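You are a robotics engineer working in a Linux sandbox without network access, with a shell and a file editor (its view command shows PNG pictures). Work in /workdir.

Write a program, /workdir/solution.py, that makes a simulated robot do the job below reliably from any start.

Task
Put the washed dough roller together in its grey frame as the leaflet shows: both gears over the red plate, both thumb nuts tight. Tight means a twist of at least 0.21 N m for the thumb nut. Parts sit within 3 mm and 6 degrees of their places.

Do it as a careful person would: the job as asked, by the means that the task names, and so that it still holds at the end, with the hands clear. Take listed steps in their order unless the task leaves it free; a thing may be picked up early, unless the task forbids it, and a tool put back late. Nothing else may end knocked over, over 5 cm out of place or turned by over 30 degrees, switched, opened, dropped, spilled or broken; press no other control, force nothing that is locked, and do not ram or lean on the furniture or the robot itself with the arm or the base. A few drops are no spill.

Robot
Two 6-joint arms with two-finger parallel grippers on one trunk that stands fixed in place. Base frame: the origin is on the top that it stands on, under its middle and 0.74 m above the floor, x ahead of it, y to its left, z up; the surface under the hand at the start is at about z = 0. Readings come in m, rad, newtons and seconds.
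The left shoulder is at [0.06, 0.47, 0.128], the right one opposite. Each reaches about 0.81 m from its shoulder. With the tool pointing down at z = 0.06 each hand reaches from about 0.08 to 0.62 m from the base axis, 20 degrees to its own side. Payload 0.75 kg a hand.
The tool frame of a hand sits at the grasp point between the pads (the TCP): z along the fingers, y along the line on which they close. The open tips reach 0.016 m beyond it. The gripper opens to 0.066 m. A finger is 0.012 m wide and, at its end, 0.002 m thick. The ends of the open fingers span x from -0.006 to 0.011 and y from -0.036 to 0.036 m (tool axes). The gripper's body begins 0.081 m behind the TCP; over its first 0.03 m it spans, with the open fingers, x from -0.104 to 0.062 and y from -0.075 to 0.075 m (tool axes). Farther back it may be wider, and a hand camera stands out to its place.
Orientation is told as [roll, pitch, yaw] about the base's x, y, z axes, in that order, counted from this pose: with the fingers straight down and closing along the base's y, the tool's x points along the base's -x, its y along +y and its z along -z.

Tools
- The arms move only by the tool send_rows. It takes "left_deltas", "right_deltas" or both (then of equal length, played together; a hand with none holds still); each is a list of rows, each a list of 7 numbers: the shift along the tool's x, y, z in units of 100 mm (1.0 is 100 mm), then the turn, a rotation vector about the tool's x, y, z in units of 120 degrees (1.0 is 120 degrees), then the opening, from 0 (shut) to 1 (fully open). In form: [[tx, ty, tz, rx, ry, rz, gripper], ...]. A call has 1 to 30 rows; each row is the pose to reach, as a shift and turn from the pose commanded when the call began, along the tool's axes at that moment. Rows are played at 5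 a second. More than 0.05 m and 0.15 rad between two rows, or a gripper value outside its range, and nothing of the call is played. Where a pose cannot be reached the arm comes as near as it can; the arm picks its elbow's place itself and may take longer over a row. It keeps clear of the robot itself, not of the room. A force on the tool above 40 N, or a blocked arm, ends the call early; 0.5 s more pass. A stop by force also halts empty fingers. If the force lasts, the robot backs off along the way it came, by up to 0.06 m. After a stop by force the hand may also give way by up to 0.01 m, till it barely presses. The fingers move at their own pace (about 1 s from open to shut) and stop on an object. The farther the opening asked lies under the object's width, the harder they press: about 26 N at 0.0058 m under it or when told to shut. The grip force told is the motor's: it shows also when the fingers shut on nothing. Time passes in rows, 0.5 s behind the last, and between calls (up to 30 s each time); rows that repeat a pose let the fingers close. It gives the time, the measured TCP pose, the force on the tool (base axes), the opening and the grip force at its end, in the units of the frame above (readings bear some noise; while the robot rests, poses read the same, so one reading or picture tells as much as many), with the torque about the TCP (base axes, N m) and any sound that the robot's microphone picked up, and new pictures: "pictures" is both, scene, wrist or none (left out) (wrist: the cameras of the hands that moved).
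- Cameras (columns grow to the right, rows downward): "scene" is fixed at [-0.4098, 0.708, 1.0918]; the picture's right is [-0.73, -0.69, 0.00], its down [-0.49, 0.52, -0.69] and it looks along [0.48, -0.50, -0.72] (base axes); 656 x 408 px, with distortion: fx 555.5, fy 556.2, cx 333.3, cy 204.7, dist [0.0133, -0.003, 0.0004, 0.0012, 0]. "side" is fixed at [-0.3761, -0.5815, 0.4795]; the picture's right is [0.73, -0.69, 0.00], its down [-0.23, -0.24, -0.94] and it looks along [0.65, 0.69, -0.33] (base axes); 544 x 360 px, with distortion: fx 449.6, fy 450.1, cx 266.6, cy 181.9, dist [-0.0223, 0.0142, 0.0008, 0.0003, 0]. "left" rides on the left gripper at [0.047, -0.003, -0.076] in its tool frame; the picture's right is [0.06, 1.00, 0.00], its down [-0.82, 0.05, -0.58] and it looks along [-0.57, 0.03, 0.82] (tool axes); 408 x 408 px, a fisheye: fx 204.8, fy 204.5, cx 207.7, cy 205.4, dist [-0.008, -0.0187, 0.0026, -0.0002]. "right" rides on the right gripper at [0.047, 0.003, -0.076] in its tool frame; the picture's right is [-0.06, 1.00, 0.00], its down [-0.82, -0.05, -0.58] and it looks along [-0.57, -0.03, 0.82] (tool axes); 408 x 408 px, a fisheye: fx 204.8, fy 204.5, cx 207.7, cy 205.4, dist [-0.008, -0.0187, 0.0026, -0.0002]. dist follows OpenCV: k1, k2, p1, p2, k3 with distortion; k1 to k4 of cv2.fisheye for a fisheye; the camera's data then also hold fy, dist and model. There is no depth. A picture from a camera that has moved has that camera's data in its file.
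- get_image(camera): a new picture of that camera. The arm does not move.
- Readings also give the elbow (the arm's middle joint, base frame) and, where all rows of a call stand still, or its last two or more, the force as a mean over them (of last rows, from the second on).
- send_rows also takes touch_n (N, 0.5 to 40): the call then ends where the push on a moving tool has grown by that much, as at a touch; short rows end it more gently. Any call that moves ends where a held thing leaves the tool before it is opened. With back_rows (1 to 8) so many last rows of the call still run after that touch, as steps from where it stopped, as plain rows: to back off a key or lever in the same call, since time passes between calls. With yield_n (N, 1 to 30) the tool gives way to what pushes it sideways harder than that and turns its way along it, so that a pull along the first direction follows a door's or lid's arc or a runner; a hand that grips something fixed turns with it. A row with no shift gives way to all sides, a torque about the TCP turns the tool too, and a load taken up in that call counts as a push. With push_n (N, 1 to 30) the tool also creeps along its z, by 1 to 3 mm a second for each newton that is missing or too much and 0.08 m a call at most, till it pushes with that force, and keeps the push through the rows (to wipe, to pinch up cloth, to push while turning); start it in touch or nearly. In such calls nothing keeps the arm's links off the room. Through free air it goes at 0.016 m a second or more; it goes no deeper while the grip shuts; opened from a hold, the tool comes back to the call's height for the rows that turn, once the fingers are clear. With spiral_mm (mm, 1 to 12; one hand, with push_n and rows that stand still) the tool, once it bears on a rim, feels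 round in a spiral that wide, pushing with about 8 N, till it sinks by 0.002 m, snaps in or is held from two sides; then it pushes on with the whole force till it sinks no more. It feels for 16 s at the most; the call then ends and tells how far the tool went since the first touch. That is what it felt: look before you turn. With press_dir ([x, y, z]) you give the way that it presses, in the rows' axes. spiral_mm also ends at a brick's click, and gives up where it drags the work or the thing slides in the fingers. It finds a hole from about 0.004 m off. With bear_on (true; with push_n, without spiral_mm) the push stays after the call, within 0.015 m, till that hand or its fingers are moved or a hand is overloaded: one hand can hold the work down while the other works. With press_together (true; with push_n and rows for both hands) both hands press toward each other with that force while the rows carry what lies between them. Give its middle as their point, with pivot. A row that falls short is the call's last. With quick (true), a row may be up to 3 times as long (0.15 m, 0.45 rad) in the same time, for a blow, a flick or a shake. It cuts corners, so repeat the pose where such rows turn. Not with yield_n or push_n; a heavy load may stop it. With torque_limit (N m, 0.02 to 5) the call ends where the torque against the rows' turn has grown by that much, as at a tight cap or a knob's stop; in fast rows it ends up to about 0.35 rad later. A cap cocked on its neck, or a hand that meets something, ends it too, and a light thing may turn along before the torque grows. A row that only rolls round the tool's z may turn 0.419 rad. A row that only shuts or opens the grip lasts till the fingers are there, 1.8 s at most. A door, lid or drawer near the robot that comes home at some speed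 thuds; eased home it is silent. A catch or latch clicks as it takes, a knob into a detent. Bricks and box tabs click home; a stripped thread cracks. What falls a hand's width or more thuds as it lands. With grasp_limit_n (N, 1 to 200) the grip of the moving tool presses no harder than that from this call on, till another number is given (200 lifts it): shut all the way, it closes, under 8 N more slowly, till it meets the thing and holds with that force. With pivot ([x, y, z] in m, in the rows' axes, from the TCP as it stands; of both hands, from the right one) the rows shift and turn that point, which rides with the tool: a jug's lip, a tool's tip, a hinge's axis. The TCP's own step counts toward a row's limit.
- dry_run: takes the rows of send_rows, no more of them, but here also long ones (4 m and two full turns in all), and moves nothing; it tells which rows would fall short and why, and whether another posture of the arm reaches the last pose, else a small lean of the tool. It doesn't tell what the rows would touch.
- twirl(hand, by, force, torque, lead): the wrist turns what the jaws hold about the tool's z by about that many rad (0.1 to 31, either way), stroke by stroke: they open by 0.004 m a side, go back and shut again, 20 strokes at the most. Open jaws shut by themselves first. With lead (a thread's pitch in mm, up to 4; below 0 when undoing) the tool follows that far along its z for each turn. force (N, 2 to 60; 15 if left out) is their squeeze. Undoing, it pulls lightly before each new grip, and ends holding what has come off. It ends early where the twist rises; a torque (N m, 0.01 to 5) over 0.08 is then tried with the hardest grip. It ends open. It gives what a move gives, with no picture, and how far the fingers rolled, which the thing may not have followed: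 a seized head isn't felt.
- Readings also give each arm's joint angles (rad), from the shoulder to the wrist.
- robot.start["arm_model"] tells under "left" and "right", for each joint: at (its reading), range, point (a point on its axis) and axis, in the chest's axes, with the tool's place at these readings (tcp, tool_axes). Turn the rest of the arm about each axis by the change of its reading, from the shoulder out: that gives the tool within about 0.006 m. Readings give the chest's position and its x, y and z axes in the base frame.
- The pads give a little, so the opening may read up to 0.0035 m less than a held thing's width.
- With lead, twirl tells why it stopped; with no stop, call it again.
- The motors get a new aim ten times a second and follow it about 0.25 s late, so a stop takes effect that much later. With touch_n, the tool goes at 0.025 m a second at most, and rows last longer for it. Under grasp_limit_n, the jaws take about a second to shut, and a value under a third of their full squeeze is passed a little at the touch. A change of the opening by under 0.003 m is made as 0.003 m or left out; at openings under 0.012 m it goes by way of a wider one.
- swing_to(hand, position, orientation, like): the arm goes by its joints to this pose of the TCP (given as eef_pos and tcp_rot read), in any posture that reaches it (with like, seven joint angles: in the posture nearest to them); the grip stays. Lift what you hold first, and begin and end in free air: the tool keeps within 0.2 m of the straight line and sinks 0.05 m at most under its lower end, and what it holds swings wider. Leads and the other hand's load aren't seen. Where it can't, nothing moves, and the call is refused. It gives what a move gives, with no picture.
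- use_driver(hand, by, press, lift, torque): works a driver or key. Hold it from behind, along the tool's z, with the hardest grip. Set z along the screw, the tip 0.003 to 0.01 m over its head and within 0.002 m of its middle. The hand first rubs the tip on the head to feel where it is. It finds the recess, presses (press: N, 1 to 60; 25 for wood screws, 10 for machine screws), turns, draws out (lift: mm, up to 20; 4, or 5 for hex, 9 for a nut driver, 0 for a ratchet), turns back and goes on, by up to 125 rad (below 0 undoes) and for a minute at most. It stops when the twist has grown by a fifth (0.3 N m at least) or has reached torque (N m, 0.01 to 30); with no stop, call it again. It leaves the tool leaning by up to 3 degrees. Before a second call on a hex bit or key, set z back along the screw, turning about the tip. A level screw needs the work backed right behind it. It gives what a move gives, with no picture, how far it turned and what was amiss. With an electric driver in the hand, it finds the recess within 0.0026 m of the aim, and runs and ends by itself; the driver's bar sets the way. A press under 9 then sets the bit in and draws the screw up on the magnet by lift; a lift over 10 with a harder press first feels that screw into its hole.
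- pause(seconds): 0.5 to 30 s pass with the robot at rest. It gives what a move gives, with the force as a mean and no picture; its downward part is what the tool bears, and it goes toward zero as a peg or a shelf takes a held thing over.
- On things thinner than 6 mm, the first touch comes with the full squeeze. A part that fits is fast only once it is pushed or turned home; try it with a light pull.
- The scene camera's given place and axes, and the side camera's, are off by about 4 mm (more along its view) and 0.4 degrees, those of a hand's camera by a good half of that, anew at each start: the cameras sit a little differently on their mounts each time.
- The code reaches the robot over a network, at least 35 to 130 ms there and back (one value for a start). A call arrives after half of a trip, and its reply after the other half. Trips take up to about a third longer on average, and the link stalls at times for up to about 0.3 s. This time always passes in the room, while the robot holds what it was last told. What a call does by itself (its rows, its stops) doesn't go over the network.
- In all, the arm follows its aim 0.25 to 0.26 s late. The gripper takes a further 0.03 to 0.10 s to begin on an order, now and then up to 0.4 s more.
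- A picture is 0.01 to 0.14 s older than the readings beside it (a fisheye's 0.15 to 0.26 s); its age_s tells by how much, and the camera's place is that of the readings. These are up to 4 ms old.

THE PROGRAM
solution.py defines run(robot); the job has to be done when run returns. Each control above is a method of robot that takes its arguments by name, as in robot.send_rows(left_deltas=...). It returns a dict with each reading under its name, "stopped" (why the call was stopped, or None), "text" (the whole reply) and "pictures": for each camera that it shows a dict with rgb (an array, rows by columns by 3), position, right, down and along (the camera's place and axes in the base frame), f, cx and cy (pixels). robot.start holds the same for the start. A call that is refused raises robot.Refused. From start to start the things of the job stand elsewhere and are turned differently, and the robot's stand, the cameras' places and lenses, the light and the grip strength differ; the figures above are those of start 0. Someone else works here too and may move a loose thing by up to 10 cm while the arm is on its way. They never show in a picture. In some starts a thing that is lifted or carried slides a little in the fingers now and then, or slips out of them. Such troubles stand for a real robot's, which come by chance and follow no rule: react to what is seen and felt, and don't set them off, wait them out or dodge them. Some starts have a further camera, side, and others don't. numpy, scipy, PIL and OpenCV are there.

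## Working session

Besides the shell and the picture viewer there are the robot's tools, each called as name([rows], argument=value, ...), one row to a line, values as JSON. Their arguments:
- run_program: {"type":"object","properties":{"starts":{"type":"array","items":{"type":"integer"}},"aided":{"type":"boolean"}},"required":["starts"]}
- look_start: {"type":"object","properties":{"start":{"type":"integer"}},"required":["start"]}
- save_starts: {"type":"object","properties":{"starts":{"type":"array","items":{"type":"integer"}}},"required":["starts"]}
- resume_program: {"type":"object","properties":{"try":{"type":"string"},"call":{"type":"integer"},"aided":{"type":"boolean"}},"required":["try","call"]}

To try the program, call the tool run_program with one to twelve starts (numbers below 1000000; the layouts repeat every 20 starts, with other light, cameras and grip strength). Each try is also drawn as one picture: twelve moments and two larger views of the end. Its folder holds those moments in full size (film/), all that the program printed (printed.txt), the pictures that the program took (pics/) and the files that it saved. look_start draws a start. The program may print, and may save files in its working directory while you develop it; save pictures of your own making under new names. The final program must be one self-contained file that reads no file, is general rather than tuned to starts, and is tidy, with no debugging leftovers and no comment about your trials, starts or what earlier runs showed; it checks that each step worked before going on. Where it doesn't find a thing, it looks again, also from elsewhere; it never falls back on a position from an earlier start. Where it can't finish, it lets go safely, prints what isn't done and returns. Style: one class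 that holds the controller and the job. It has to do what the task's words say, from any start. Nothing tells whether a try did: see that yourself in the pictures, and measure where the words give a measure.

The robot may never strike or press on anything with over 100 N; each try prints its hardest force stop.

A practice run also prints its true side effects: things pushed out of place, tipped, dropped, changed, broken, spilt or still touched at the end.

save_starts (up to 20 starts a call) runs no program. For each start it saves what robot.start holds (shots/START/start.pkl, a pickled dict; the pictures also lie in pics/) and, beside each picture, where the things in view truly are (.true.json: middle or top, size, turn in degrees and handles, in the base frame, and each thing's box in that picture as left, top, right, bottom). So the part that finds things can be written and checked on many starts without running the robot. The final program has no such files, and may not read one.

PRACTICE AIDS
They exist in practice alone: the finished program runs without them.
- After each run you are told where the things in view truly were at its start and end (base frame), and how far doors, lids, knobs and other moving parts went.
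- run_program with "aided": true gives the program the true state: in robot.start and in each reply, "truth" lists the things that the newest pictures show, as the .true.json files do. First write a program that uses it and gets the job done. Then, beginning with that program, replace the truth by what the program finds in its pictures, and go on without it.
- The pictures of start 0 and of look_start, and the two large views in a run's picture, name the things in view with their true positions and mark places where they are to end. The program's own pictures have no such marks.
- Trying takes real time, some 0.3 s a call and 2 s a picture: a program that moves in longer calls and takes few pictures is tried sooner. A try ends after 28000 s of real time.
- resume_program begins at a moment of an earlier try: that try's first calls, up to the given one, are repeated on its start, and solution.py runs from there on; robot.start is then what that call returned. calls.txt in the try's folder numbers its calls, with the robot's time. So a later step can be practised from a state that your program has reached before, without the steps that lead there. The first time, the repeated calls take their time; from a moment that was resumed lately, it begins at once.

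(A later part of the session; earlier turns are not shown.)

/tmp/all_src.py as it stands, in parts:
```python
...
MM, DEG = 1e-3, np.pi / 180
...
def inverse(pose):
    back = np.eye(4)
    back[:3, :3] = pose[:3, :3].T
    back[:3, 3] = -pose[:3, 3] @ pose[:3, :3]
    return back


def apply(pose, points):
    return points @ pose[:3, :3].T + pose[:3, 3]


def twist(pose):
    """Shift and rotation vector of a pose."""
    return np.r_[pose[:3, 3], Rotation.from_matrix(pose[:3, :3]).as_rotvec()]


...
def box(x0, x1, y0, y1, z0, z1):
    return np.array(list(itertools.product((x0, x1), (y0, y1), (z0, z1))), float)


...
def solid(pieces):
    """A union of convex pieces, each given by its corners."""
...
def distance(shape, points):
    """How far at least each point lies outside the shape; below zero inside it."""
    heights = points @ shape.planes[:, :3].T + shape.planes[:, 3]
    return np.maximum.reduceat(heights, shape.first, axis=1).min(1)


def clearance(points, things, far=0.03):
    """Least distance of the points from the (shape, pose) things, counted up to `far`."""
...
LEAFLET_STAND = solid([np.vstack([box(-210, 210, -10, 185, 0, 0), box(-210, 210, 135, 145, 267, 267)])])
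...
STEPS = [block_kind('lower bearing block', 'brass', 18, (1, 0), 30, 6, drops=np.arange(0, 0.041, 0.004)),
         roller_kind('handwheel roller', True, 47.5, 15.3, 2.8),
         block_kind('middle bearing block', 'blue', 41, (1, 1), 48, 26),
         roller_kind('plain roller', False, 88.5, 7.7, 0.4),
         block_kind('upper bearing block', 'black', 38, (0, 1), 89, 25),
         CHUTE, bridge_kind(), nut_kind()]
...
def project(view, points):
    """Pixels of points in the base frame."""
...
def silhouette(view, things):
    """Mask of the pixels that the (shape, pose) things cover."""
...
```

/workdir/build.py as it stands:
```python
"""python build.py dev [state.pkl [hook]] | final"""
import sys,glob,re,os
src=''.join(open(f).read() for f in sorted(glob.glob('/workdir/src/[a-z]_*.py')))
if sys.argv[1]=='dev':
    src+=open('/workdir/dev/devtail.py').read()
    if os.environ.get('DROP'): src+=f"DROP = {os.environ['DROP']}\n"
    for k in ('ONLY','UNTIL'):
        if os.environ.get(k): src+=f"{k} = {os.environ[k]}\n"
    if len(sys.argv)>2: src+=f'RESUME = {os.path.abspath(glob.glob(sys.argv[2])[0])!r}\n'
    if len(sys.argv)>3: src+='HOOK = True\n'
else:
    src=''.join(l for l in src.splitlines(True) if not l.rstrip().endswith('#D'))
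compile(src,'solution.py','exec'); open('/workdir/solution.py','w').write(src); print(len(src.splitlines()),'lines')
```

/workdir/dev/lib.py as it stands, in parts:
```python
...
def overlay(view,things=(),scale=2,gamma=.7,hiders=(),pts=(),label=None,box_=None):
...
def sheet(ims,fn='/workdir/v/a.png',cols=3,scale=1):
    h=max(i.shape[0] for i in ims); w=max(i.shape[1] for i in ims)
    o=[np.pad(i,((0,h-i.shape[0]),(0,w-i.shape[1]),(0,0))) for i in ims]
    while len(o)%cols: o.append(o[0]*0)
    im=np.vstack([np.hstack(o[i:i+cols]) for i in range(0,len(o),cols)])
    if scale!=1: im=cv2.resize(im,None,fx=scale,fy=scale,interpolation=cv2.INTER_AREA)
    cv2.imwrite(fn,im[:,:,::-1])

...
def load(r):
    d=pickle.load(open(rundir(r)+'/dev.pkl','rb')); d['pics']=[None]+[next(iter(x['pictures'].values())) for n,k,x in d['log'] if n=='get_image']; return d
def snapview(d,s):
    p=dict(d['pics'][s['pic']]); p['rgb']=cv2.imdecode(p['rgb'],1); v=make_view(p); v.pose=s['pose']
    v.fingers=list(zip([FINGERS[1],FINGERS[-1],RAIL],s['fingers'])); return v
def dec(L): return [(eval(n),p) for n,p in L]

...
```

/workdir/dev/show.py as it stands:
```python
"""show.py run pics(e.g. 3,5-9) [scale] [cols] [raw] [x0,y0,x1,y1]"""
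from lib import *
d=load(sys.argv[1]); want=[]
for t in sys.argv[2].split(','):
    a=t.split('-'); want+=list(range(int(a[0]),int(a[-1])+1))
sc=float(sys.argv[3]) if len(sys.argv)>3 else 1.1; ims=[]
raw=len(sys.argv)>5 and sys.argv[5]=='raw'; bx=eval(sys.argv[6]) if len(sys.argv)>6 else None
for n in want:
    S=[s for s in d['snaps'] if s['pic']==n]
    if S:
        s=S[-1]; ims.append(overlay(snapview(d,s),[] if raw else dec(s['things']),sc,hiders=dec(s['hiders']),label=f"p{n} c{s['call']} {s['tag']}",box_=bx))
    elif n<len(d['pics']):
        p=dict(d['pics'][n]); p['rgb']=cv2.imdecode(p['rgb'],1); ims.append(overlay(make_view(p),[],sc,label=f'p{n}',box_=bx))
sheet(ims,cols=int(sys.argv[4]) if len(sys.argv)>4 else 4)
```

```bash
cd /workdir; DROP=0.7 ONLY='[1,3]' UNTIL=3 python build.py dev
```

```text
2372 lines
```

run_program(starts=[0,1,8,15,18,19], aided=true)

```text
start 0: the program ran to its end; ended at 666 s after 290 calls; force stops 0; side effects: roller drive on the floor; picture: runs/029_start0/film.png
truly, at the start (base frame, m): lower bearing block middle [0.151, 0.135, 0.009], turned 105.0 degrees; lower bearing block middle [0.443, -0.132, 0.009], turned 74.0 degrees; middle bearing block middle [0.109, -0.023, 0.021], turned -29.0 degrees; middle bearing block middle [0.127, -0.113, 0.021], turned 94.0 degrees; upper bearing block middle [0.138, 0.071, 0.019], turned 54.0 degrees; upper bearing block middle [0.512, -0.27, 0.019], turned 116.0 degrees; handwheel roller middle [0.142, 0.269, 0.036], turned -76.0 degrees; plain roller middle [0.227, 0.299, 0.036], turned -76.0 degrees; dough chute middle [0.396, 0.149, 0.017], turned -129.0 degrees; dough chute middle [0.35, -0.195, 0.017], turned -93.0 degrees; bridge bar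 middle [0.412, -0.015, 0.006], turned -87.0 degrees; thumb nut middle [0.599, 0.288, 0.008], turned 32.0 degrees; thumb nut middle [0.188, -0.162, 0.008], turned 17.0 degrees; dough roller leaflet middle [0.577, 0.006, 0.133], turned -90.0 degrees; roller rest middle [0.181, 0.294, 0.02], turned -76.0 degrees
truly, at the end (base frame, m): lower bearing block middle [0.27, 0.085, 0.039], turned -90.0 degrees; lower bearing block middle [0.27, -0.045, 0.039], turned -90.0 degrees; middle bearing block middle [0.109, -0.023, 0.021], turned -29.0 degrees; middle bearing block middle [0.127, -0.113, 0.021], turned 94.0 degrees; upper bearing block middle [0.138, 0.071, 0.019], turned 54.0 degrees; upper bearing block middle [0.512, -0.27, 0.019], turned 116.0 degrees; handwheel roller middle [-0.432, 0.211, -0.717], turned -11.0 degrees; plain roller middle [0.228, 0.299, 0.036], turned -76.0 degrees; dough chute middle [0.396, 0.149, 0.017], turned -129.0 degrees; dough chute middle [0.35, -0.195, 0.017], turned -93.0 degrees; bridge bar middle [0.412, -0.015, 0.006], turned -87.0 degrees; thumb nut middle [0.599, 0.288, 0.008], turned 32.0 degrees; thumb nut middle [0.188, -0.162, 0.008], turned 17.0 degrees; roller rest middle [0.182, 0.294, 0.02], turned -76.0 degrees
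Not done: no handwheel roller was found that a hand can take. Still to set in: handwheel roller, middle bearing block, plain roller.
calls 290 pics 110 cpu 109

start 1: the program ran to its end; ended at 912 s after 415 calls; force stops 0; side effects: none; picture: runs/029_start1/film.png
truly, at the start (base frame, m): lower bearing block middle [0.429, -0.408, 0.009], turned 68.0 degrees; lower bearing block middle [0.437, -0.259, 0.009], turned -22.0 degrees; middle bearing block middle [0.213, 0.01, 0.021], turned -27.0 degrees; middle bearing block middle [0.158, -0.122, 0.021], turned 82.0 degrees; upper bearing block middle [0.203, -0.24, 0.019], turned -141.0 degrees; upper bearing block middle [0.373, -0.267, 0.019], turned 29.0 degrees; handwheel roller middle [0.32, 0.164, 0.036], turned -91.0 degrees; plain roller middle [0.41, 0.17, 0.036], turned -92.0 degrees; dough chute middle [0.52, 0.22, 0.017], turned 25.0 degrees; dough chute middle [0.336, -0.372, 0.017], turned 3.0 degrees; bridge bar middle [0.453, -0.03, 0.006], turned -86.0 degrees; thumb nut middle [0.654, 0.224, 0.008], turned -63.0 degrees; thumb nut middle [0.24, -0.344, 0.008], turned 150.0 degrees; roller rest middle [0.365, 0.177, 0.02], turned -91.0 degrees
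truly, at the end (base frame, m): lower bearing block middle [0.32, -0.145, 0.039], turned -90.0 degrees; lower bearing block middle [0.32, -0.015, 0.039], turned -90.0 degrees; middle bearing block middle [0.32, -0.015, 0.069], turned 90.0 degrees; middle bearing block middle [0.32, -0.145, 0.069], turned 90.0 degrees; upper bearing block middle [0.203, -0.24, 0.019], turned -141.0 degrees; upper bearing block middle [0.373, -0.267, 0.019], turned 29.0 degrees; handwheel roller middle [0.32, -0.095, 0.048], turned -90.0 degrees; plain roller middle [0.321, -0.086, 0.089], turned -90.0 degrees; dough chute middle [0.52, 0.22, 0.017], turned 25.0 degrees; dough chute middle [0.336, -0.372, 0.017], turned 3.0 degrees; bridge bar middle [0.453, -0.03, 0.006], turned -86.0 degrees; thumb nut middle [0.654, 0.224, 0.008], turned -63.0 degrees; thumb nut middle [0.24, -0.344, 0.008], turned 150.0 degrees; roller rest middle [0.365, 0.176, 0.02], turned -91.0 degrees
calls 415 pics 109 cpu 191

start 8: the program ran to its end; ended at 627 s after 275 calls; force stops 0; side effects: none; picture: runs/029_start8/film.png
truly, at the start (base frame, m): lower bearing block middle [0.139, 0.046, 0.009], turned -167.0 degrees; lower bearing block middle [0.468, -0.159, 0.009], turned 42.0 degrees; middle bearing block middle [0.229, -0.169, 0.021], turned 134.0 degrees; middle bearing block middle [0.346, -0.26, 0.021], turned -160.0 degrees; upper bearing block middle [0.394, -0.096, 0.019], turned 97.0 degrees; upper bearing block middle [0.191, 0.017, 0.019], turned -179.0 degrees; handwheel roller middle [0.305, 0.352, 0.036], turned -72.0 degrees; plain roller middle [0.388, 0.388, 0.036], turned -72.0 degrees; dough chute middle [0.194, 0.219, 0.017], turned 94.0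 degrees; dough chute middle [0.447, -0.301, 0.017], turned -177.0 degrees; bridge bar middle [0.466, 0.063, 0.006], turned -92.0 degrees; thumb nut middle [0.456, 0.243, 0.008], turned 27.0 degrees; thumb nut middle [0.348, -0.202, 0.008], turned 90.0 degrees; dough roller leaflet middle [0.628, 0.054, 0.133], turned -88.0 degrees; roller rest middle [0.343, 0.38, 0.02], turned -72.0 degrees
truly, at the end (base frame, m): lower bearing block middle [0.32, 0.135, 0.039], turned 89.0 degrees; lower bearing block middle [0.32, 0.005, 0.039], turned 90.0 degrees; middle bearing block middle [0.229, -0.169, 0.021], turned 134.0 degrees; middle bearing block middle [0.346, -0.26, 0.021], turned -160.0 degrees; upper bearing block middle [0.394, -0.096, 0.019], turned 97.0 degrees; upper bearing block middle [0.191, 0.017, 0.019], turned -179.0 degrees; handwheel roller middle [0.449, 0.215, 0.023], turned 6.0 degrees; plain roller middle [0.388, 0.388, 0.036], turned -72.0 degrees; dough chute middle [0.194, 0.219, 0.017], turned 94.0 degrees; dough chute middle [0.447, -0.301, 0.017], turned -177.0 degrees; bridge bar middle [0.466, 0.063, 0.006], turned -92.0 degrees; thumb nut middle [0.457, 0.264, 0.011], turned 17.0 degrees; thumb nut middle [0.348, -0.202, 0.008], turned 90.0 degrees; roller rest middle [0.343, 0.38, 0.02], turned -72.0 degrees
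Not done: no handwheel roller was found that a hand can take. Still to set in: handwheel roller, middle bearing block, plain roller.
calls 275 pics 108 cpu 106

start 15: the program ran to its end; ended at 848 s after 368 calls; force stops 0; side effects: none; picture: runs/029_start15/film.png
truly, at the start (base frame, m): lower bearing block middle [0.536, -0.435, 0.009], turned -49.0 degrees; lower bearing block middle [0.186, -0.053, 0.009], turned 94.0 degrees; middle bearing block middle [0.39, 0.13, 0.021], turned -26.0 degrees; middle bearing block middle [0.361, -0.358, 0.021], turned -73.0 degrees; upper bearing block middle [0.552, -0.359, 0.019], turned -111.0 degrees; upper bearing block middle [0.238, -0.25, 0.019], turned 107.0 degrees; handwheel roller middle [0.174, 0.256, 0.036], turned -111.0 degrees; plain roller middle [0.262, 0.232, 0.036], turned -111.0 degrees; dough chute middle [0.402, 0.261, 0.017], turned -31.0 degrees; dough chute middle [0.474, -0.26, 0.017], turned 86.0 degrees; bridge bar middle [0.46, -0.042, 0.006], turned -86.0 degrees; thumb nut middle [0.586, 0.279, 0.008], turned 38.0 degrees; thumb nut middle [0.434, -0.356, 0.008], turned -133.0 degrees; roller rest middle [0.221, 0.253, 0.02], turned -111.0 degrees
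truly, at the end (base frame, m): lower bearing block middle [0.32, -0.095, 0.039], turned -90.0 degrees; lower bearing block middle [0.32, 0.035, 0.039], turned -90.0 degrees; middle bearing block middle [0.32, 0.035, 0.069], turned -90.0 degrees; middle bearing block middle [0.32, -0.095, 0.069], turned 90.0 degrees; upper bearing block middle [0.552, -0.359, 0.019], turned -111.0 degrees; upper bearing block middle [0.238, -0.25, 0.019], turned 107.0 degrees; handwheel roller middle [0.32, -0.044, 0.048], turned -90.0 degrees; plain roller middle [0.32, -0.036, 0.089], turned -90.0 degrees; dough chute middle [0.402, 0.261, 0.017], turned -31.0 degrees; dough chute middle [0.474, -0.26, 0.017], turned 86.0 degrees; bridge bar middle [0.46, -0.042, 0.006], turned -86.0 degrees; thumb nut middle [0.586, 0.279, 0.008], turned 38.0 degrees; thumb nut middle [0.434, -0.356, 0.008], turned -133.0 degrees; roller rest middle [0.222, 0.253, 0.02], turned -110.0 degrees
calls 368 pics 109 cpu 215

start 18: the program ran to its end; ended at 712 s after 336 calls; force stops 0; side effects: none; picture: runs/029_start18/film.png
truly, at the start (base frame, m): lower bearing block middle [0.405, -0.291, 0.009], turned -140.0 degrees; lower bearing block middle [0.35, -0.363, 0.009], turned 95.0 degrees; middle bearing block middle [0.166, 0.082, 0.021], turned 29.0 degrees; middle bearing block middle [0.137, -0.046, 0.021], turned -59.0 degrees; upper bearing block middle [0.422, 0.087, 0.019], turned 133.0 degrees; upper bearing block middle [0.539, -0.413, 0.019], turned -167.0 degrees; handwheel roller middle [0.185, 0.251, 0.036], turned -118.0 degrees; plain roller middle [0.268, 0.216, 0.036], turned -118.0 degrees; dough chute middle [0.345, -0.222, 0.017],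 turned 178.0 degrees; dough chute middle [0.443, -0.43, 0.017], turned 90.0 degrees; bridge bar middle [0.467, -0.03, 0.006], turned -90.0 degrees; thumb nut middle [0.387, 0.204, 0.008], turned -159.0 degrees; thumb nut middle [0.209, -0.275, 0.008], turned 157.0 degrees; roller rest middle [0.23, 0.243, 0.02], turned -118.0 degrees
truly, at the end (base frame, m): lower bearing block middle [0.32, 0.035, 0.039], turned 90.0 degrees; lower bearing block middle [0.32, -0.095, 0.039], turned 90.0 degrees; middle bearing block middle [0.32, 0.035, 0.069], turned 90.0 degrees; middle bearing block middle [0.32, -0.095, 0.069], turned -90.0 degrees; upper bearing block middle [0.422, 0.087, 0.019], turned 133.0 degrees; upper bearing block middle [0.539, -0.413, 0.019], turned -167.0 degrees; handwheel roller middle [0.32, -0.045, 0.048], turned -89.0 degrees; plain roller middle [0.32, -0.036, 0.089], turned -90.0 degrees; dough chute middle [0.345, -0.222, 0.017], turned 178.0 degrees; dough chute middle [0.443, -0.43, 0.017], turned 90.0 degrees; bridge bar middle [0.467, -0.03, 0.006], turned -90.0 degrees; thumb nut middle [0.387, 0.204, 0.008], turned -159.0 degrees; thumb nut middle [0.209, -0.275, 0.008], turned 157.0 degrees; roller rest middle [0.235, 0.243, 0.02], turned -117.0 degrees
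calls 336 pics 81 cpu 139

start 19: the program ran to its end; ended at 755 s after 357 calls; force stops 0; side effects: none; picture: runs/029_start19/film.png
truly, at the start (base frame, m): lower bearing block middle [0.2, 0.069, 0.009], turned -68.0 degrees; lower bearing block middle [0.537, -0.312, 0.009], turned 65.0 degrees; middle bearing block middle [0.474, -0.147, 0.021], turned 56.0 degrees; middle bearing block middle [0.132, -0.145, 0.021], turned -71.0 degrees; upper bearing block middle [0.413, -0.178, 0.019], turned 82.0 degrees; upper bearing block middle [0.496, -0.224, 0.019], turned 30.0 degrees; handwheel roller middle [0.197, 0.316, 0.036], turned -109.0 degrees; plain roller middle [0.285, 0.296, 0.036], turned -109.0 degrees; dough chute middle [0.486, 0.302, 0.017], turned -93.0 degrees; dough chute middle [0.333, -0.297, 0.017], turned 124.0 degrees; bridge bar middle [0.467, 0.02, 0.006], turned -90.0 degrees; thumb nut middle [0.494, 0.155, 0.008], turned 165.0 degrees; thumb nut middle [0.343, -0.151, 0.008], turned -30.0 degrees; roller rest middle [0.244, 0.316, 0.02], turned -109.0 degrees; dough roller leaflet middle [0.634, 0.02, 0.133], turned -90.0 degrees
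truly, at the end (base frame, m): lower bearing block middle [0.32, 0.085, 0.039], turned 90.0 degrees; lower bearing block middle [0.32, -0.045, 0.039], turned 90.0 degrees; middle bearing block middle [0.32, 0.085, 0.069], turned 90.0 degrees; middle bearing block middle [0.32, -0.045, 0.069], turned -90.0 degrees; upper bearing block middle [0.413, -0.178, 0.019], turned 82.0 degrees; upper bearing block middle [0.496, -0.224, 0.019], turned 30.0 degrees; handwheel roller middle [0.32, 0.006, 0.048], turned -90.0 degrees; plain roller middle [0.32, 0.014, 0.089], turned -90.0 degrees; dough chute middle [0.53, 0.512, 0.017], turned -15.0 degrees; dough chute middle [0.333, -0.297, 0.017], turned 124.0 degrees; bridge bar middle [0.465, 0.02, 0.006], turned -89.0 degrees; thumb nut middle [0.483, 0.15, 0.008], turned 168.0 degrees; thumb nut middle [0.343, -0.151, 0.008], turned -30.0 degrees; roller rest middle [0.244, 0.316, 0.02], turned -109.0 degrees
calls 357 pics 88 cpu 148
```

```bash
cd /workdir; python dev/sum.py 029 16 | cut -c1-150 | sed 's/ <.*>$//'
```

```text
029_start0
117 p31 ! DROP handwheel roller [-93.4 -48.8 210.4]
119 p31    > send_rows heard: thud
119 p31 SLIP handwheel roller [ 223.9 112.4 210.5]
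120 p31    > send_rows heard: thud
177 p58 NO PLAN handwheel roller 0 [] [10]
233 p84 NO PLAN handwheel roller 0 [] [10]
289 p110NO PLAN handwheel roller 0 [] [10]
289 p110GIVE UP no handwheel roller was found that a hand can take
029_start1
 58 p21   entered [ -0.7 -0.3 -94. -0.2 0.7 0. ] entry 98.0
 79 p24   unlist lower bearing block [ 435.3 -259.8] 0.3 0.0 0.09
 79 p24 NO PLAN lower bearing block 0 [] [42]
150 p39 ! DROP handwheel roller [ 25.6 3.7 318.1]
152 p39 SLIP handwheel roller [ 321.4 -107.4 315.8]
153 p39    > send_rows right hand out of reach, approached as far as the arm can: row 3 (row 3: joint 5 at its end (1 is at the shoulder); short by 0.
153 p39 STOP send_rows right hand out of reach, approached as far as the arm can: row 3 (row 3: joint 5 at its end (1 is at the shoulder); short by 0.
206 p51   check handwheel roller 0.71 0.02 0.59 0.86 [-1.2 0.1 2.6 -0.1 0.8 -0.3]
272 p62 ! DROP plain roller [-17.7 -8.7 222.8]
274 p62 SLIP plain roller [310.6 -64.4 221.9]
316 p81 ! inspect plain roller [ 330.7 -200.7 108.3] 5 0.34 (([ 395.4, -126.8, 94.8]), ([ 0., -0., 1.]))
320 p83   unlist thumb nut [ 378.9 -202. ] 0.5 0.0 0.15
354 p99 ! inspect plain roller [ 314.6 -156. 140. ] 5 0.69 (([319.6, -75.7, 134.5]), ([-0. , 0.3, -0.9]))
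404 p104  check plain roller 0.71 0.86 0.71 0.88 [-0.7 0.7 2.8 -0.2 0.6 0.3]
406 p105  check plain roller 0.74 0.84 0.74 0.9 [-0.6 0.8 3.3 0.3 0.7 -0. ]
412 p108  check plain roller 0.73 0.8 0.73 0.91 [-0.7 0.7 3.2 0.2 0.5 0.2]
029_start15
188 p43 ! DROP plain roller [-29.1 2.5 200.8]
190 p43 SLIP plain roller [323.9 -4.2 200.5]
233 p62 ! inspect plain roller [ 323.1 -100.6 137.8] 5 0.73 (([323.8, -18.9, 134.5]), ([-0. , -0.9, -0.4]))
244 p67 ! inspect plain roller [ 394.2 -181.4 77.2] 5 0.31 (([ 467.1, -110.7, 85.5]), ([ 0., -0., 1.]))
282 p85 ! inspect plain roller [ 322.2 -100. 144.9] 5 0.72 (([320.3, -15.6, 133.5]), ([-0. , 0.1, 1. ]))
282 p85 NO PLAN plain roller 0 [] [18]
321 p103! inspect plain roller [ 321.9 -100. 141.4] 5 0.76 (([320.5, -16.7, 132.6]), ([ 0., -0., 1.]))
339 p105  held 0.76 0.0 0.83 [ 1.6 0. -4.2 -0. -0.3 0. ] w 38.8
358 p107  seated [ 0.3 -1.5 3.7 -0.1 0.1 0.1]
029_start18
102 p28 ! DROP handwheel roller [-89.1 -26.5 247.5]
104 p28 SLIP handwheel roller [ 291.4 60. 247.5]
131 p37   held 0.43 0.47 0.94 [ 0. 0.3 0.6 -0. 0.1 0.6] w 41.8
135 p38   held 0.39 0.69 0.98 [-15.2 -0.2 16.7 0. 18.7 1.7] w 40.6
178 p43   check handwheel roller 0.72 0.04 0.61 0.84 [-1.1 -0.5 3. 0.4 1. 1.1]
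227 p53 NO PLAN plain roller 0 [] [18]
242 p56 ! DROP plain roller [-28.3 5.9 197.6]
244 p56 SLIP plain roller [324.6 -0.7 197.7]
246 p57   unlist dough chute [ 347.5 -229.5] 0.5 0.2 0.25
287 p75 ! inspect plain roller [319.3 -98.7 138.3] 5 0.74 (([320.2, -18.4, 134.4]), ([ 0., -0., 1.]))
029_start19
 95 p28 ! DROP handwheel roller [-92.3 -18.8 260.4]
 97 p28    > send_rows heard: thud
 97 p28 SLIP handwheel roller [ 303.3 115. 260.1]
110 p34   unlist dough chute [ 486.5 306.8] 0.15 0.0 0.04
142 p43   unlist handwheel roller [ 112.5 92.8] 0.31 0.45 0.3
159 p47   entered [-0.5 1. -4.9 0.5 0.2 0. ] entry 6.0
259 p63 ! DROP plain roller [ 0.1 0.7 191.4]
261 p63    > send_rows heard: thud
261 p63 SLIP plain roller [ 324.6 22.5 192.8]
307 p82 ! inspect plain roller [329.6 -64. 100.8] 5 0.75 (([ 324.2, 14.5, 85.8]), ([ 0., -0., 1.]))
029_start8
 43 p19   unlist lower bearing block [ 466.9 -159.3] 0.37 0.0 0.11
102 p29 ! DROP handwheel roller [-104.5 4.5 232.3]
104 p29    > send_rows heard: thud
104 p29 SLIP handwheel roller [ 321.4 174.2 232.4]
162 p56 NO PLAN handwheel roller 0 [] [7]
218 p82 NO PLAN handwheel roller 0 [] [7]
274 p108NO PLAN handwheel roller 0 [] [7]
274 p108GIVE UP no handwheel roller was found that a hand can take
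```

```bash
cd /workdir; awk '$1>=385' runs/029_start1/log.txt | cut -c1-130 | grep -v "CHECK\|pressed"; echo; awk '$1>=104 && $1<=182' runs/029_start18/log.txt | cut -c1-130 | grep -v "CHECK\|pressed\|settle"; cd dev; python show.py 029_start8 30,33,35,37,38,40 1 3
```

```text
385 p103  settle 3 [-0.5 -0.6 0.1 -0.5 0.8 0. ]
386 p103  entered [ 0.2 0.8 0.5 -0.3 -0.1 -0. ] entry 6.0
398 p103  seated [-0.4 -0. 0.5 -0.2 0.2 0.1]
404 p104  frame 0.7 0.75 [-0.4 0.7 0.6 -0.1 0. -0.3]
404 p104  check plain roller 0.71 0.86 0.71 0.88 [-0.7 0.7 2.8 -0.2 0.6 0.3]
406 p105  frame 0.71 0.78 [ 0.1 0.6 -0.3 -0. -0.1 -0.1]
406 p105  check plain roller 0.74 0.84 0.74 0.9 [-0.6 0.8 3.3 0.3 0.7 -0. ]
408 p106  frame 0.71 0.68 [ 1.1 0.3 -0.3 0.2 -0. 0.1]
408 p106  check plain roller 0.64 0.52 0.64 0.99 [-0.2 0.7 1.5 -0.3 -2.9 -0.2]
410 p107  frame 0.71 0.75 [ 0. 0.6 0.2 -0. 0.1 -0.1]
410 p107  check plain roller 0.71 0.85 0.71 0.89 [-0.6 0.5 2.5 -0.1 0.1 0.2]
412 p108  frame 0.73 0.78 [ 0.2 0.6 0.6 0. -0. -0. ]
412 p108  check plain roller 0.73 0.8 0.73 0.91 [-0.7 0.7 3.2 0.2 0.5 0.2]
414 p109  frame 0.71 0.69 [ 0.7 0.3 0.1 0.2 0.1 0.1]
414 p109  check plain roller 0.65 0.53 0.65 0.99 [-0.4 0.7 1.3 -0.7 -2.8 0.2]

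104 p28 SLIP handwheel roller [ 291.4 60. 247.5]
109 p30   frame 0.71 0.89 [ 0.4 -0.1 -0.5 -0.2 0. -0.1]
111 p31   frame 0.74 0.9 [-0.1 -0.3 -0.2 -0. -0.1 -0.1]
113 p32   frame 0.74 0.92 [ 0.3 -0.7 -0.4 -0.1 -0.1 -0.1]
115 p33   frame 0.78 0.54 [ 0. 0.8 -0.7 0.1 -0. -0. ]
118 p34   frame 0.77 0.82 [-0.9 -3.6 -1. -0.1 0.4 0.4]
118 p34   check lower bearing block 0.8 0.79 0.8 0.88 [ 0.7 0.2 0.5 -0.1 -0.1 -0.5]
121 p35   frame 0.77 0.79 [-0.8 0.3 0.3 0. -0.1 -0.1]
121 p35   check lower bearing block 0.76 0.87 0.76 0.89 [-0.8 -0.2 0.3 -0.1 0.3 -0.6]
121 p35   improvised [(18, 3.0, 41), (20, 2.5, 39), (20, 2.4, 39), (21, 3.0, 40)]
121 p35 PLAN handwheel roller left from [ 204. 138.9 22.5] to [ 0.6 0. ] via (([ 132.8, -172.5]), ([ 0., 0., 1.])) cost 28.6=18.3+
124 p36   close look 0.76 [ 0.1 0. -0. -0. 0. -0.7] z -2.7
129 p36   gripped 43.7 [ 0.5 -0. 0.7 -0.3 -0.2 -0.3]
131 p37   held 0.43 0.47 0.94 [ 0. 0.3 0.6 -0. 0.1 0.6] w 41.8
135 p38   held 0.39 0.69 0.98 [-15.2 -0.2 16.7 0. 18.7 1.7] w 40.6
137 p38   set down [-0.8 0.8 2.3 0. 0.1 -0.3]
140 p38 PLAN handwheel roller right from [ 132.8 -172.5 22.5] to [ 0.6 0. ] via None cost 9.7=0.0+9.7+0.0 tilt 3 drop 0.0
144 p39   close look 0.52 [ -3.5 0.7 0.2 -0.6 -0. -11.3] z -1.2
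150 p39   gripped 39.8 [ 0.5 -0.3 -0.5 0.4 0.1 0.2]
152 p40   held 0.71 0.47 0.96 [ 0.2 0.1 -1.6 0.3 0.1 2.9] w 39.8
155 p41   held 0.74 0.48 0.96 [-0.1 -0.1 -0.1 0.3 0.1 -0.1] w 39.8
155 p41   frame 0.75 0.37 [ 0.4 -1.7 -0.6 -0.3 -0.1 0. ]
157 p42   held 0.73 0.37 0.84 [ 0. 0. 0. 0.3 0.1 -0.1] w 39.8
157 p42   frame 0.78 0.45 [-0.8 -2.3 -1.1 -0.2 -0.3 0.2]
161 p42   entered [ 0.2 0.2 -0.2 -0.2 0.1 -0.1] entry 6.0
172 p42   seated [-0.4 0.5 -0.4 -0.1 0.1 0.1]
178 p43   frame 0.76 0.81 [-0.5 -2.4 -1.7 -0.1 0. 0.2]
178 p43   check handwheel roller 0.72 0.04 0.61 0.84 [-1.1 -0.5 3. 0.4 1. 1.1]
181 p44   frame 0.77 0.66 [-2.5 -2.7 0.7 0.2 0.3 0.3]
181 p44   check handwheel roller 0.7 0.0 0.56 0.54 [-0.6 2.2 -0.3 -0.2 -0.2 0.4]
```

View /workdir/v/a.png

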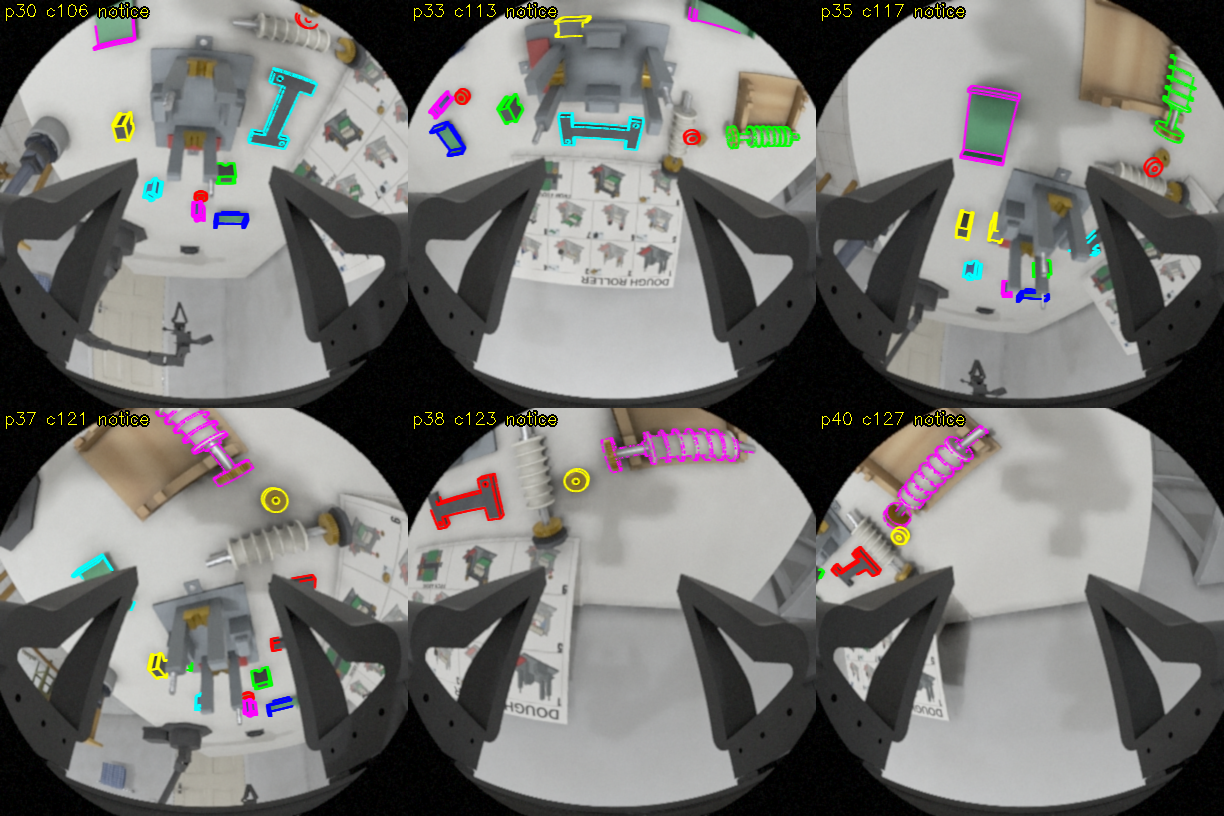

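```bash
cd /workdir/dev; cat > t58.py <<'EOF'
from lib import *
d=load('029_start8'); ims=[]
STRIPS = solid([np.vstack([box(x, x + 70, -10, 185, 0, 0), box(x, x + 70, 135, 145, 267, 267)]) for x in range(-210, 210, 70)])
for pic in (37,38):
    s=[s for s in d['snaps'] if s['pic']==pic and s['tag']=='notice'][0]
    v=snapview(d,s); L=[t for t in dec(s['hiders']) if t[0] is LEAFLET_STAND]
    v.rgb=v.rgb.copy(); v.rgb[silhouette(v,L),0]*=.5; v.rgb[silhouette(v,[(STRIPS,L[0][1])]),1]*=.6
    ims.append(overlay(v,[],1))
d=load('029_start1')
for pic in (104,105,106):
    s=[s for s in d['snaps'] if s['pic']==pic and s['tag']=='check'][0]
    v=snapview(d,s); th=dec(s['things']); u=project(v,th[0][1][None,:3,3])[0]
    ims.append(overlay(v,th,1.5,hiders=dec(s['hiders']),box_=(u[0]-136,u[1]-136,u[0]+136,u[1]+136)))
sheet(ims,cols=3)
EOF
python t58.py; cd ..; grep -h "check .* roller" runs/02[68]*/log.txt | sed 's/.*\[//' | awk '{printf "%s ", $3}'
```

```text
-0.3 2.2 -0.4 3.1 -0.4 0.1 2.1 -0.1 -0.5 -0.1 0. 0. -0. -0.2 2.2 2.2 -1.3 -0.2 -0.1 -0.3 -0.3 0.3 2. 2.3 0.5 0. -0.3 -0.1 0.9 -0.2 1.9 3.1 -0.2 -0.1 -1.3 2. 1. 0. 1.4 0.1 2.1 2.4 0.1 -0.5 1.8 -0.2 1.7 -0. 1.4 0.8 -0.1 -0.3 -0.1 2.2 -1.2 -0. 2. -1.1 -0.2 -0.2 -0.7 -0.8 -0.5 0.6 0.1 -0.1 -0.5 0.1 
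```

View /workdir/v/a.png

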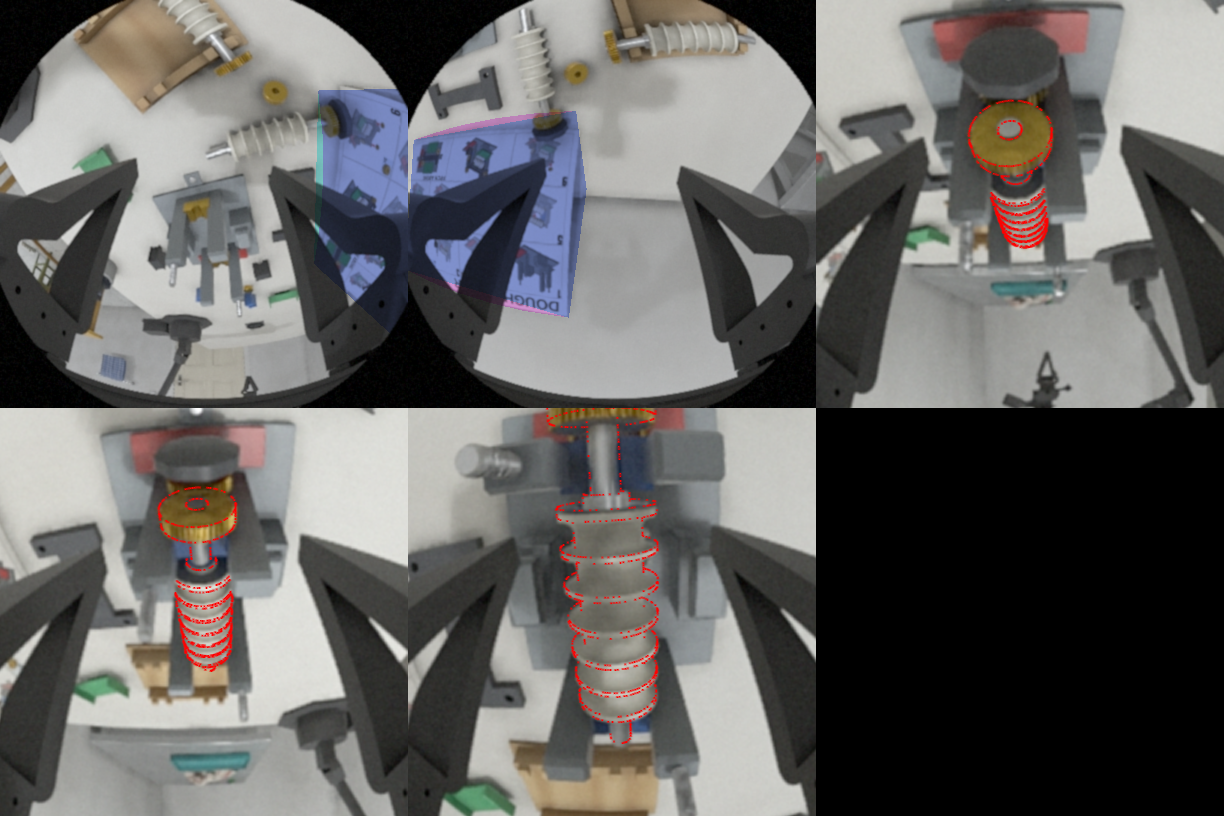

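```bash
cd /workdir/dev; cat > t59.py <<'EOF'
from lib import *
d=load('029_start15'); ims=[]
for pic in (58,60,62,85,103):
    s=[s for s in d['snaps'] if s['pic']==pic and s['tag']=='inspect'][0]
    v=snapview(d,s); th=dec(s['things']); k=STEPS[3]; skin=apply(th[0][1],k.skin)
    F=dec(s['hiders'])[0][1]
    print(pic,twist(inverse(F)@th[0][1])[:3]/MM,(inverse(F)@th[0][1])[:3,0],[(n,round(clearance(skin,[(eval(n),p)])/MM,1), apply(inverse(F),skin[distance(eval(n),apply(inverse(p),skin)).argmin()])/MM) for n,p in s['hiders'] if clearance(skin,[(eval(n),p)])<0])
    ims.append(overlay(v,th,1,hiders=dec(s['hiders']),label=pic))
sheet(ims[:3],cols=3)
EOF
python t59.py
```

```text
58 [-21.44   1.62 134.58] [ 1.    0.01 -0.01] [('FRAME', np.float64(-3.3), array([  68.29,   18.76,  120.42]))]
60 [-21.44   1.62 134.58] [ 1.    0.01 -0.01] [('FRAME', np.float64(-3.3), array([  68.29,   18.76,  120.42]))]
62 [-21.44   1.62 134.58] [ 1.    0.01 -0.01] [('FRAME', np.float64(-3.3), array([  68.29,   18.76,  120.42]))]
85 [-24.68  -1.88 133.5 ] [ 1.  0. -0.] [('FRAME', np.float64(-2.9), array([ 68.61, -18.43, 120.51]))]
103 [-23.6   -1.65 132.55] [ 1.  0.  0.] [('FRAME', np.float64(-3.3), array([ 69.73, -19.72, 122.13]))]
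```

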